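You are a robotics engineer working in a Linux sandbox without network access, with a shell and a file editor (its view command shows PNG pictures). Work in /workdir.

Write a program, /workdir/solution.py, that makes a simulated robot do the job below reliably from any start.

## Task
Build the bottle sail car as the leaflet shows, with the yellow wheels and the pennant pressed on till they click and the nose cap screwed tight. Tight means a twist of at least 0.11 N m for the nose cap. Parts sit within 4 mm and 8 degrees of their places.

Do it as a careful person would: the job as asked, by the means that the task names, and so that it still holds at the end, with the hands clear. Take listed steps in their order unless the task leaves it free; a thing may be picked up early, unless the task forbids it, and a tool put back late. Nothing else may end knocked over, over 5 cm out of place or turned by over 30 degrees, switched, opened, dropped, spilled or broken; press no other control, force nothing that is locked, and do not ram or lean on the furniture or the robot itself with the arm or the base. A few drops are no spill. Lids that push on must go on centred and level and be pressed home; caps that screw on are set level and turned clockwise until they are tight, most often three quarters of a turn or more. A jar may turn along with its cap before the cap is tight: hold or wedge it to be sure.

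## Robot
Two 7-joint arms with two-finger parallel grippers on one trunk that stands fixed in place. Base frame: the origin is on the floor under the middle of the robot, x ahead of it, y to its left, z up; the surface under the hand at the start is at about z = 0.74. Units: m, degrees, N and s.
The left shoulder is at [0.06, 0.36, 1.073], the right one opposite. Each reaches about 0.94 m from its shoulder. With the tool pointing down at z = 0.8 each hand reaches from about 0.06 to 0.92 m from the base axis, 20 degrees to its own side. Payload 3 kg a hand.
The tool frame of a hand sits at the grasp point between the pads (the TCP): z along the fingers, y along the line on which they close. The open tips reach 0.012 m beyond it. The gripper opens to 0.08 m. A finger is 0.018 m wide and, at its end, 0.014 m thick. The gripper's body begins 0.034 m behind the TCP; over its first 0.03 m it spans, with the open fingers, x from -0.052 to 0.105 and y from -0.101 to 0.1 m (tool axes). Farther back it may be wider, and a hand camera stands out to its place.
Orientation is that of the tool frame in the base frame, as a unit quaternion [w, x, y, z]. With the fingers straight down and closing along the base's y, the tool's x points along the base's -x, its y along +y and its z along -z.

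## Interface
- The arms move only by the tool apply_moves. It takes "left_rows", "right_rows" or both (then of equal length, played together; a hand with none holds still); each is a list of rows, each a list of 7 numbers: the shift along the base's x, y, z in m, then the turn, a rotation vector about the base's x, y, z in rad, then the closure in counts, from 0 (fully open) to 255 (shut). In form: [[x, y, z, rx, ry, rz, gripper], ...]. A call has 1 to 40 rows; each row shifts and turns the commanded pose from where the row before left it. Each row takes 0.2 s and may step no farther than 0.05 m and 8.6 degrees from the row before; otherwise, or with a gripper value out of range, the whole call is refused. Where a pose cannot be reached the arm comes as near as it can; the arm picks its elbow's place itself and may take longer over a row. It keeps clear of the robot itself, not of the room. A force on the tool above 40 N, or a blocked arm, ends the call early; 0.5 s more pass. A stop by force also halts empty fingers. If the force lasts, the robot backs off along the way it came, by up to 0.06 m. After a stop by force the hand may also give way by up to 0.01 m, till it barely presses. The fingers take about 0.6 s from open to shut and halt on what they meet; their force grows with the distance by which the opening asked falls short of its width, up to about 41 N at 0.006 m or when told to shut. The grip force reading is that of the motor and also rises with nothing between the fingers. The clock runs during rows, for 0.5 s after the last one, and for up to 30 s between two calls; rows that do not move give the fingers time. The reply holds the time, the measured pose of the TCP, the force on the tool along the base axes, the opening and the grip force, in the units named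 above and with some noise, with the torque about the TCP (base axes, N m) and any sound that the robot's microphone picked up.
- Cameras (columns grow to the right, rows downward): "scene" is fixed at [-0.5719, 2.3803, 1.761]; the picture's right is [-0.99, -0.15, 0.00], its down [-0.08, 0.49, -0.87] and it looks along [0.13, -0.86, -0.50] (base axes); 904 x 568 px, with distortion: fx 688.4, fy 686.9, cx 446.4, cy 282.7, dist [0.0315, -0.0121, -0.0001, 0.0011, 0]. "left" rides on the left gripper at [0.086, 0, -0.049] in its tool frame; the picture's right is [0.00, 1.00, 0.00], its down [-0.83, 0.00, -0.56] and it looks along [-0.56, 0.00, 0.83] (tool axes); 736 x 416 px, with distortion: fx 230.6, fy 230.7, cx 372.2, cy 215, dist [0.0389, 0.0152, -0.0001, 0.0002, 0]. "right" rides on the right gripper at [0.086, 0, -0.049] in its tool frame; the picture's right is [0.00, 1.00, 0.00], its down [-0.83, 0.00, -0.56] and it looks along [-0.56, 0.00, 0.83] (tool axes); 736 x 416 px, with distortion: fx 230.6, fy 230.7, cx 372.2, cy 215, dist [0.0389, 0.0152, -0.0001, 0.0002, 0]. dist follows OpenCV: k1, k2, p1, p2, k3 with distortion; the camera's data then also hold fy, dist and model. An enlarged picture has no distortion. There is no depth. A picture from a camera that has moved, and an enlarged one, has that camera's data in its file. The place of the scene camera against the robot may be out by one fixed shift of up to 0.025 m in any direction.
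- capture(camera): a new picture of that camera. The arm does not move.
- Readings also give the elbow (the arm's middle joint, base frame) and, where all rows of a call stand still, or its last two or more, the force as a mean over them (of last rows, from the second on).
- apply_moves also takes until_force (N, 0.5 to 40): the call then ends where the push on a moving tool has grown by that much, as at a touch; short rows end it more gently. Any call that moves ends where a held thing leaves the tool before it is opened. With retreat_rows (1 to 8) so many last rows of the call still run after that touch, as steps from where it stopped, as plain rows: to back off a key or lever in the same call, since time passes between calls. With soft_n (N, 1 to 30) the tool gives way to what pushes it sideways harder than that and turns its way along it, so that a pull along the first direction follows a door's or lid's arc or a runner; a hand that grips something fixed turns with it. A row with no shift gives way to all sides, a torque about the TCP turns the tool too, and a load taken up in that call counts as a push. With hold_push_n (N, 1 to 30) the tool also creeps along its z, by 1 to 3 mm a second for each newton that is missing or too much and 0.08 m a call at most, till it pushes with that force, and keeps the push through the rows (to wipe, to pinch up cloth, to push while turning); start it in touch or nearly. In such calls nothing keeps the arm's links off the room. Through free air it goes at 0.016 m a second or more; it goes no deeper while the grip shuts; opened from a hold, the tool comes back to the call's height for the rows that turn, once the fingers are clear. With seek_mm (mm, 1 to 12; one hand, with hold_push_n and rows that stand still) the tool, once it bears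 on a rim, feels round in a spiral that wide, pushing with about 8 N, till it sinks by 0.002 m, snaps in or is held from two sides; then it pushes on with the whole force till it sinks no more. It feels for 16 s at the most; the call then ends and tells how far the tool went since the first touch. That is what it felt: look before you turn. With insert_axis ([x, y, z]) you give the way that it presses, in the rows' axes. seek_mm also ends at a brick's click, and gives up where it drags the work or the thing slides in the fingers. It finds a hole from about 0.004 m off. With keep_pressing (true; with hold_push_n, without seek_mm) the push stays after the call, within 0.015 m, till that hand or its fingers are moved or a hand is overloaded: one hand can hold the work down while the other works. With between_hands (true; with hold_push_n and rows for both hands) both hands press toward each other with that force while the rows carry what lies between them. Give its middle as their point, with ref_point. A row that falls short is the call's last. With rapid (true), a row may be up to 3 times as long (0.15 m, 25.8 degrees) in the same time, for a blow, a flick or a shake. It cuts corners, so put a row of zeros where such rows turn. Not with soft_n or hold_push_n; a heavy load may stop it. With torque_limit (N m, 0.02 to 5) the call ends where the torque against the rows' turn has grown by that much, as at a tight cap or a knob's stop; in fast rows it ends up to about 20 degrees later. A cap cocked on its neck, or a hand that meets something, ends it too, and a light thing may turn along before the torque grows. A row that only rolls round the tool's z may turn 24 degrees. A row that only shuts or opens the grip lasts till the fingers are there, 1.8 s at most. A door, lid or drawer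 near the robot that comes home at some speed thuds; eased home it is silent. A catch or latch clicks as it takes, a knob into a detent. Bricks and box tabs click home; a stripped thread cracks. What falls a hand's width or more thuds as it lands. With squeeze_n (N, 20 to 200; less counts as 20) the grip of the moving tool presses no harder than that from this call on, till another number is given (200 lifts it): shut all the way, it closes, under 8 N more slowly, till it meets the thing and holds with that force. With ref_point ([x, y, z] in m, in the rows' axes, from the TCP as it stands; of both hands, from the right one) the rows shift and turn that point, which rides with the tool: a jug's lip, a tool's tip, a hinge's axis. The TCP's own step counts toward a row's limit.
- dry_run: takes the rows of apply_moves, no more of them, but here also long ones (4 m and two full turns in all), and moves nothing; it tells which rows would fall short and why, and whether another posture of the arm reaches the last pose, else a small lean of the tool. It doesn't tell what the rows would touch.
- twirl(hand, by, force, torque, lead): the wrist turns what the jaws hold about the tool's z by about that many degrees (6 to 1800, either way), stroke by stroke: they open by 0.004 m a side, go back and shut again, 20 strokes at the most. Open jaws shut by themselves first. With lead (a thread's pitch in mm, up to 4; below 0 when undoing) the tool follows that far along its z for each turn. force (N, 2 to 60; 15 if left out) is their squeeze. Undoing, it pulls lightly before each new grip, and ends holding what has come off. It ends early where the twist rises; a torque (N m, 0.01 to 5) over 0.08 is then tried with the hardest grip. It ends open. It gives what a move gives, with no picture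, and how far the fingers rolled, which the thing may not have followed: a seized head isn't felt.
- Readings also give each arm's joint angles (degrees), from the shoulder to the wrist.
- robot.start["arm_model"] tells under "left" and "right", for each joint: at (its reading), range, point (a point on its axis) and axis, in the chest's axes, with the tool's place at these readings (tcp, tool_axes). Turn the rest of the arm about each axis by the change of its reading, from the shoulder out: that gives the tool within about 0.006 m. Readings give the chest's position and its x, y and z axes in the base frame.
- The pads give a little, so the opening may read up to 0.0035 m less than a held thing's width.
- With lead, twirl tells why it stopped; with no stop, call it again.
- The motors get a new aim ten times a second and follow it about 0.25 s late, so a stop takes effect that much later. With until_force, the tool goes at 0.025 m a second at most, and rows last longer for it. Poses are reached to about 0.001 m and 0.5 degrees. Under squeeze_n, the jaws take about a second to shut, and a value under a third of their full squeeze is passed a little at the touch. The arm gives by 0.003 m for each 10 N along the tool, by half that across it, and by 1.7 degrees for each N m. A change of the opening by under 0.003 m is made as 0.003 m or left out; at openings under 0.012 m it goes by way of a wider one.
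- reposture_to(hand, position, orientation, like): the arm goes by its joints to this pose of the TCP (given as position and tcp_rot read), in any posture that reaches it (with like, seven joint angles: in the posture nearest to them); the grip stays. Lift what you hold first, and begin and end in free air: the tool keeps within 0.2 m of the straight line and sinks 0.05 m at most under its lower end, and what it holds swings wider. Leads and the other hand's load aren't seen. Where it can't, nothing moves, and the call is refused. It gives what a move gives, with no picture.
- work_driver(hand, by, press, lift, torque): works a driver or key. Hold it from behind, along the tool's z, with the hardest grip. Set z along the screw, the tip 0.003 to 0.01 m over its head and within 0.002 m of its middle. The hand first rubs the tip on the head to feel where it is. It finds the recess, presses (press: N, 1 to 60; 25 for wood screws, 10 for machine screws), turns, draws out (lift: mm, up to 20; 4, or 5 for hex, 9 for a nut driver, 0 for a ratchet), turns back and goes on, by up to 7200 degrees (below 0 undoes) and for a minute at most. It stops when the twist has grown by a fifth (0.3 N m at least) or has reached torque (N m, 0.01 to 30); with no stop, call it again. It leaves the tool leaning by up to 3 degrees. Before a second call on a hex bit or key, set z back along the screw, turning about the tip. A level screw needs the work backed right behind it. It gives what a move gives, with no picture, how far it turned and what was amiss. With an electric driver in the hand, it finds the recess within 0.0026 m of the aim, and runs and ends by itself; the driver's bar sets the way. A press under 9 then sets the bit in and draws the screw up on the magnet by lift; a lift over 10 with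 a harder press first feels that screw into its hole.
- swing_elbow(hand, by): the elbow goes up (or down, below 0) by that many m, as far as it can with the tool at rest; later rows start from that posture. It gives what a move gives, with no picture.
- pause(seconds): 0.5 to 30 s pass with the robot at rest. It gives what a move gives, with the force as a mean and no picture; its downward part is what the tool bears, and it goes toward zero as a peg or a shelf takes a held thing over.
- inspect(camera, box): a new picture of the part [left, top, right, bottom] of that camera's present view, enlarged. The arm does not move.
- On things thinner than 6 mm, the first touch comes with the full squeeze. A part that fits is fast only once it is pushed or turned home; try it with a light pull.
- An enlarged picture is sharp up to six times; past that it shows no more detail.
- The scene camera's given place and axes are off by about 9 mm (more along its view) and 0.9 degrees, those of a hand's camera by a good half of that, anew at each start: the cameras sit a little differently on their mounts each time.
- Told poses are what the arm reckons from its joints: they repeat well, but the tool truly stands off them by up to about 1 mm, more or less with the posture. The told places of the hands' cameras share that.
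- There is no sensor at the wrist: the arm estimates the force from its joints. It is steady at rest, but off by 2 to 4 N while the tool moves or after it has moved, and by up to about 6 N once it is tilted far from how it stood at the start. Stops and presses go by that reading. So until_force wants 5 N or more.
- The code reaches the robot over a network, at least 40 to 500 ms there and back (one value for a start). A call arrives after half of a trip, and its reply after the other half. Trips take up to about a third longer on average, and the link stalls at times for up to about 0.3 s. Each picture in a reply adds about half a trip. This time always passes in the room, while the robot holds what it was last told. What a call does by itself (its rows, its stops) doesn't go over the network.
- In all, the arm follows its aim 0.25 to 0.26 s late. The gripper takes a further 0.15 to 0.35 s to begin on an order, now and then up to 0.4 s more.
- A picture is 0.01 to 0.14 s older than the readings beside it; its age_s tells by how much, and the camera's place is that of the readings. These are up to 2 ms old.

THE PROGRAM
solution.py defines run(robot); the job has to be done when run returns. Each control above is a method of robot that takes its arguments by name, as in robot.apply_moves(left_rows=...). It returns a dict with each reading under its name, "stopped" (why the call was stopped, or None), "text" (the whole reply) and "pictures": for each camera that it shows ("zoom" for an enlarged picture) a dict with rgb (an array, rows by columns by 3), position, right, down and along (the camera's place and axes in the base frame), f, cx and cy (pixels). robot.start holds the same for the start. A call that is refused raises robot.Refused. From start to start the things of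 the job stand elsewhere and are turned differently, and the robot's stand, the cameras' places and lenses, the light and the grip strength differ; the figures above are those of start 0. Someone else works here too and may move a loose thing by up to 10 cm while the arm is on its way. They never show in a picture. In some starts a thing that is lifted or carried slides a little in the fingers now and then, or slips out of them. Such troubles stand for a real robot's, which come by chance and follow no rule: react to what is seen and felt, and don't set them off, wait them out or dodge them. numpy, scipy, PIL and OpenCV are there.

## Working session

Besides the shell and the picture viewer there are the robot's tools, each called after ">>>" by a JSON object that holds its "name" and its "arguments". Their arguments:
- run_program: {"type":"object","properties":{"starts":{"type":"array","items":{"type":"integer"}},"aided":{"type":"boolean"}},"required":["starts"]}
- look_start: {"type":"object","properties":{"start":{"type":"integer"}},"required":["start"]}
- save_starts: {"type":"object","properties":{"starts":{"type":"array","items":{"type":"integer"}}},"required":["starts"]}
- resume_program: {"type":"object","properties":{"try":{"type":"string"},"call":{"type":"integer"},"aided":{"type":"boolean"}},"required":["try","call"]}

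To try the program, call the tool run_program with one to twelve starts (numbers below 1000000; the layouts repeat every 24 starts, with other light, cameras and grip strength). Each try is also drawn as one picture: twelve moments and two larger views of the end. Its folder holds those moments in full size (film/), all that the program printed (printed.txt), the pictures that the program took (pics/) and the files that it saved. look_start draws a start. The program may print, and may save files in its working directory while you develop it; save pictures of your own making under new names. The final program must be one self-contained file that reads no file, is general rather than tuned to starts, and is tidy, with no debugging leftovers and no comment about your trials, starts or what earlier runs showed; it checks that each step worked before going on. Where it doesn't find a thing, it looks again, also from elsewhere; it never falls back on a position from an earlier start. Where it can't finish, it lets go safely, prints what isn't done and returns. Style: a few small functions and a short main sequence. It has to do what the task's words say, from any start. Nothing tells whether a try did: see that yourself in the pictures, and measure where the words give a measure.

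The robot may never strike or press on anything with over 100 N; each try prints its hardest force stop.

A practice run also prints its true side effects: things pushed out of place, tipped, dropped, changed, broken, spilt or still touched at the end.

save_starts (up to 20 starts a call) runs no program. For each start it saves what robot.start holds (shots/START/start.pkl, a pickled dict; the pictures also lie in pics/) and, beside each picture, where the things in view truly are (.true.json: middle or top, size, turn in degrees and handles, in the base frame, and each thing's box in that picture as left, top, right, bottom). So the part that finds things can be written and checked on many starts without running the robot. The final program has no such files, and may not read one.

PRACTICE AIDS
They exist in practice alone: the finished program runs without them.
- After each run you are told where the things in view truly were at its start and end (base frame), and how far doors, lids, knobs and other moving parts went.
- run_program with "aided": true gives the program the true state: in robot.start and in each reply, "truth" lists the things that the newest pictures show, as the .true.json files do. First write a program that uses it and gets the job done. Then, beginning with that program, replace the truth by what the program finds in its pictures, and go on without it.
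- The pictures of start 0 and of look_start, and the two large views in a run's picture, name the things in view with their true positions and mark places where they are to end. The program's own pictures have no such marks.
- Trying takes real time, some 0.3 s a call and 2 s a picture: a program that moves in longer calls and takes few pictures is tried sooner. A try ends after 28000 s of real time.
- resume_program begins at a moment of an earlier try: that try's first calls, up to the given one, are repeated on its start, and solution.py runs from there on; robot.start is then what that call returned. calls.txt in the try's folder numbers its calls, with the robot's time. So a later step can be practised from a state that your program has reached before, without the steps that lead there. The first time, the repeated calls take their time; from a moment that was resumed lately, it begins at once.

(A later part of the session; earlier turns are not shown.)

>>> {"name": "run_program", "arguments": {"starts": [241,244]}}

```text
start 241: the program ran to its end; ended at 1767 s after 1063 calls; force stops 0; side effects: none; picture: runs/038_start241/film.png
truly, at the start (base frame, m): car chassis middle [0.685, 0.002, 0.762], turned -112.0 degrees; wheel axle middle [0.688, 0.356, 0.77], turned -98.0 degrees; wheel axle middle [0.677, 0.282, 0.77], turned -98.0 degrees; body bottle middle [0.547, 0.1, 0.802], turned -83.0 degrees; sail mast middle [0.752, -0.371, 0.837], turned -87.0 degrees; striped sail middle [0.733, -0.253, 0.794], turned -87.0 degrees; tail fin middle [0.623, -0.356, 0.774], turned -87.0 degrees; cap wheel middle [0.81, 0.34, 0.77], turned -98.0 degrees; cap wheel middle [0.799, 0.266, 0.77], turned -98.0 degrees; nose cap middle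 [0.555, 0.021, 0.746], turned 124.0 degrees; mast pennant middle [0.543, -0.118, 0.745], turned 3.0 degrees; sail car first parts board middle [0.73, 0.274, 0.756], turned -98.0 degrees; sail car second parts board middle [0.675, -0.295, 0.757], turned -87.0 degrees
truly, at the end (base frame, m): car chassis middle [0.672, -0.022, 0.776], turned -106.0 degrees; wheel axle middle [0.652, -0.085, 0.761], turned -106.0 degrees; wheel axle middle [0.689, 0.042, 0.761], turned -106.0 degrees; body bottle middle [0.681, 0.003, 0.792], turned 163.0 degrees; sail mast middle [0.659, -0.071, 0.859], turned -72.0 degrees; striped sail middle [0.652, -0.1, 0.885], turned -106.0 degrees; tail fin middle [0.647, -0.11, 0.796], turned -106.0 degrees; cap wheel middle [0.725, 0.032, 0.761], turned -106.0 degrees; cap wheel middle [0.689, -0.095, 0.761], turned -106.0 degrees; nose cap middle [0.698, 0.059, 0.791], turned -130.0 degrees; mast pennant middle [0.657, -0.086, 0.954], turned -105.0 degrees; sail car second parts board middle [0.675, -0.295, 0.757], turned -87.0 degrees
something slipped out of the left hand; backing off
the chassis is not where it was; backing off
something slipped out of the right hand; backing off
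the bottle is not where it was; backing off
the bottle is not where it was
The sail car is built.

start 244: the program ran to its end; ended at 1738 s after 840 calls; force stops 0; side effects: none; picture: runs/038_start244/film.png
truly, at the start (base frame, m): car chassis middle [0.743, -0.05, 0.762], turned -87.0 degrees; wheel axle middle [0.666, 0.354, 0.77], turned -92.0 degrees; wheel axle middle [0.663, 0.279, 0.77], turned -92.0 degrees; body bottle middle [0.869, 0.1, 0.802], turned -154.0 degrees; sail mast middle [0.837, -0.418, 0.836], turned -86.0 degrees; striped sail middle [0.814, -0.301, 0.794], turned -86.0 degrees; tail fin middle [0.706, -0.405, 0.774], turned -86.0 degrees; cap wheel middle [0.789, 0.351, 0.77], turned -92.0 degrees; cap wheel middle [0.786, 0.276, 0.77], turned -92.0 degrees; nose cap middle [0.815, 0.205, 0.755], turned -21.0 degrees; mast pennant middle [0.791, -0.21, 0.75], turned -20.0 degrees; sail car first parts board middle [0.716, 0.277, 0.756], turned -92.0 degrees; sail car second parts board middle [0.756, -0.344, 0.757], turned -86.0 degrees
truly, at the end (base frame, m): car chassis middle [0.677, -0.019, 0.776], turned -105.0 degrees; wheel axle middle [0.658, -0.082, 0.761], turned -105.0 degrees; wheel axle middle [0.693, 0.045, 0.761], turned -105.0 degrees; body bottle middle [0.685, 0.006, 0.792], turned -13.0 degrees; sail mast middle [0.666, -0.068, 0.859], turned -72.0 degrees; striped sail middle [0.658, -0.098, 0.884], turned -105.0 degrees; tail fin middle [0.654, -0.107, 0.796], turned -105.0 degrees; cap wheel middle [0.73, 0.035, 0.761], turned -105.0 degrees; cap wheel middle [0.695, -0.092, 0.761], turned -105.0 degrees; nose cap middle [0.701, 0.062, 0.791], turned 164.0 degrees;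 mast pennant middle [0.663, -0.083, 0.954], turned -106.0 degrees; sail car first parts board middle [0.716, 0.277, 0.756], turned -92.0 degrees
something slipped out of the right hand; backing off
The sail car is built.
```

```bash
cd /workdir; for r in runs/038_start241 runs/038_start244 runs/037_start240 runs/037_start247; do echo $r $(ls $r/pics | wc -l) $(ls -lt --time-style=+%H:%M:%S $r/pics | sed -n '2p;$p' | awk '{print $6}') $(ls -l --time-style=+%H:%M:%S $r/film.png $r/calls.txt | awk '{print $6}'); done; uptime; ps aux --sort=-%cpu | head -4 | cut -c1-160; for r in runs/038_start241 runs/038_start244; do grep -c torque_limit $r/calls.txt; grep torque_limit $r/calls.txt | tail -2 | cut -c1-260; done
```

```text
runs/038_start241 774 00:00:00 00:00:00 00:00:00 00:00:00
runs/038_start244 558 00:00:00 00:00:00 00:00:00 00:00:00
runs/037_start240 512 00:00:00 00:00:00 00:00:00 00:00:00
runs/037_start247 596 00:00:00 00:00:00 00:00:00 00:00:00
 18:39:26 up 22:49,  0 users,  load average: 0.08, 0.17, 0.17
USER       PID %CPU %MEM    VSZ   RSS TTY      STAT START   TIME COMMAND
root     13991  0.3  0.0      0     0 ?        I    14:19   1:00 [kdamond.0]
root         1  0.2  0.3  66008 13720 ?        S<Ll Dec25   3:25 /process_api --firecracker-init --addr 0.0.0.0:2024 --max-ws-buffer-size 32768 --block-local-co
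0
0
```

View /workdir/runs/038_start241/film.png

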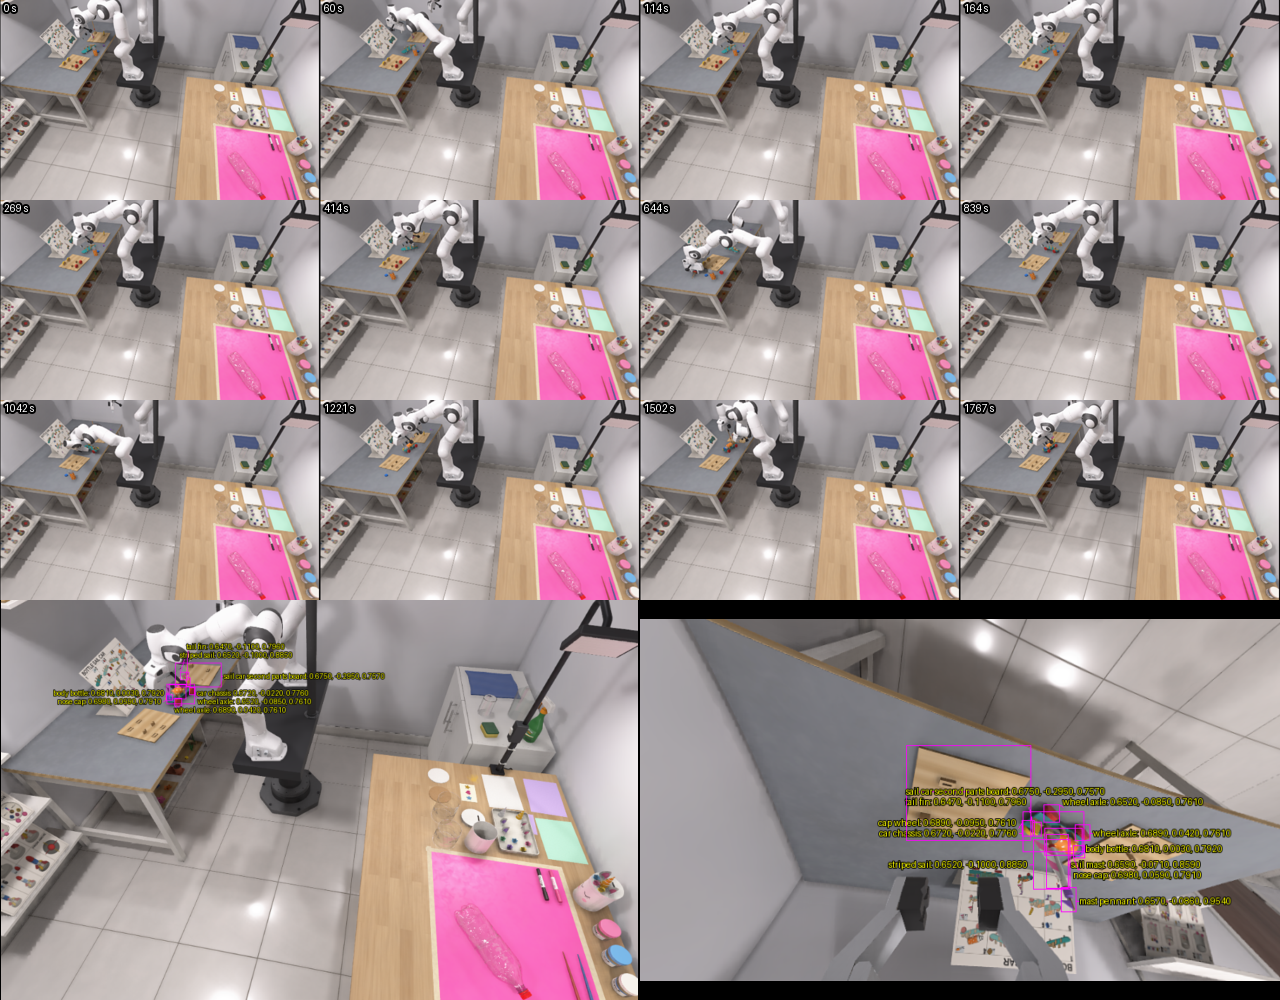

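View /workdir/runs/038_start244/film.png

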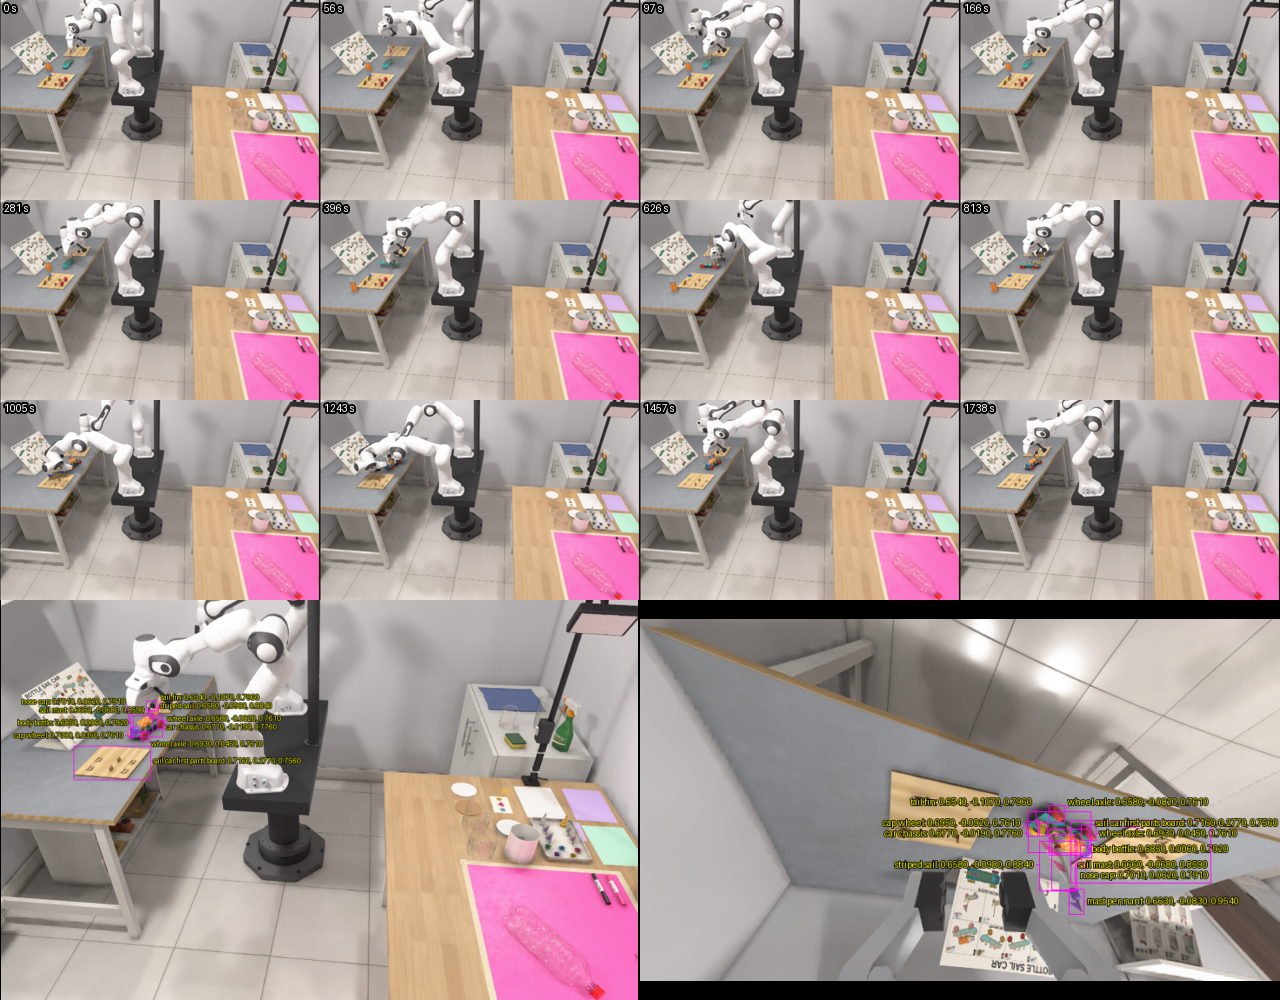

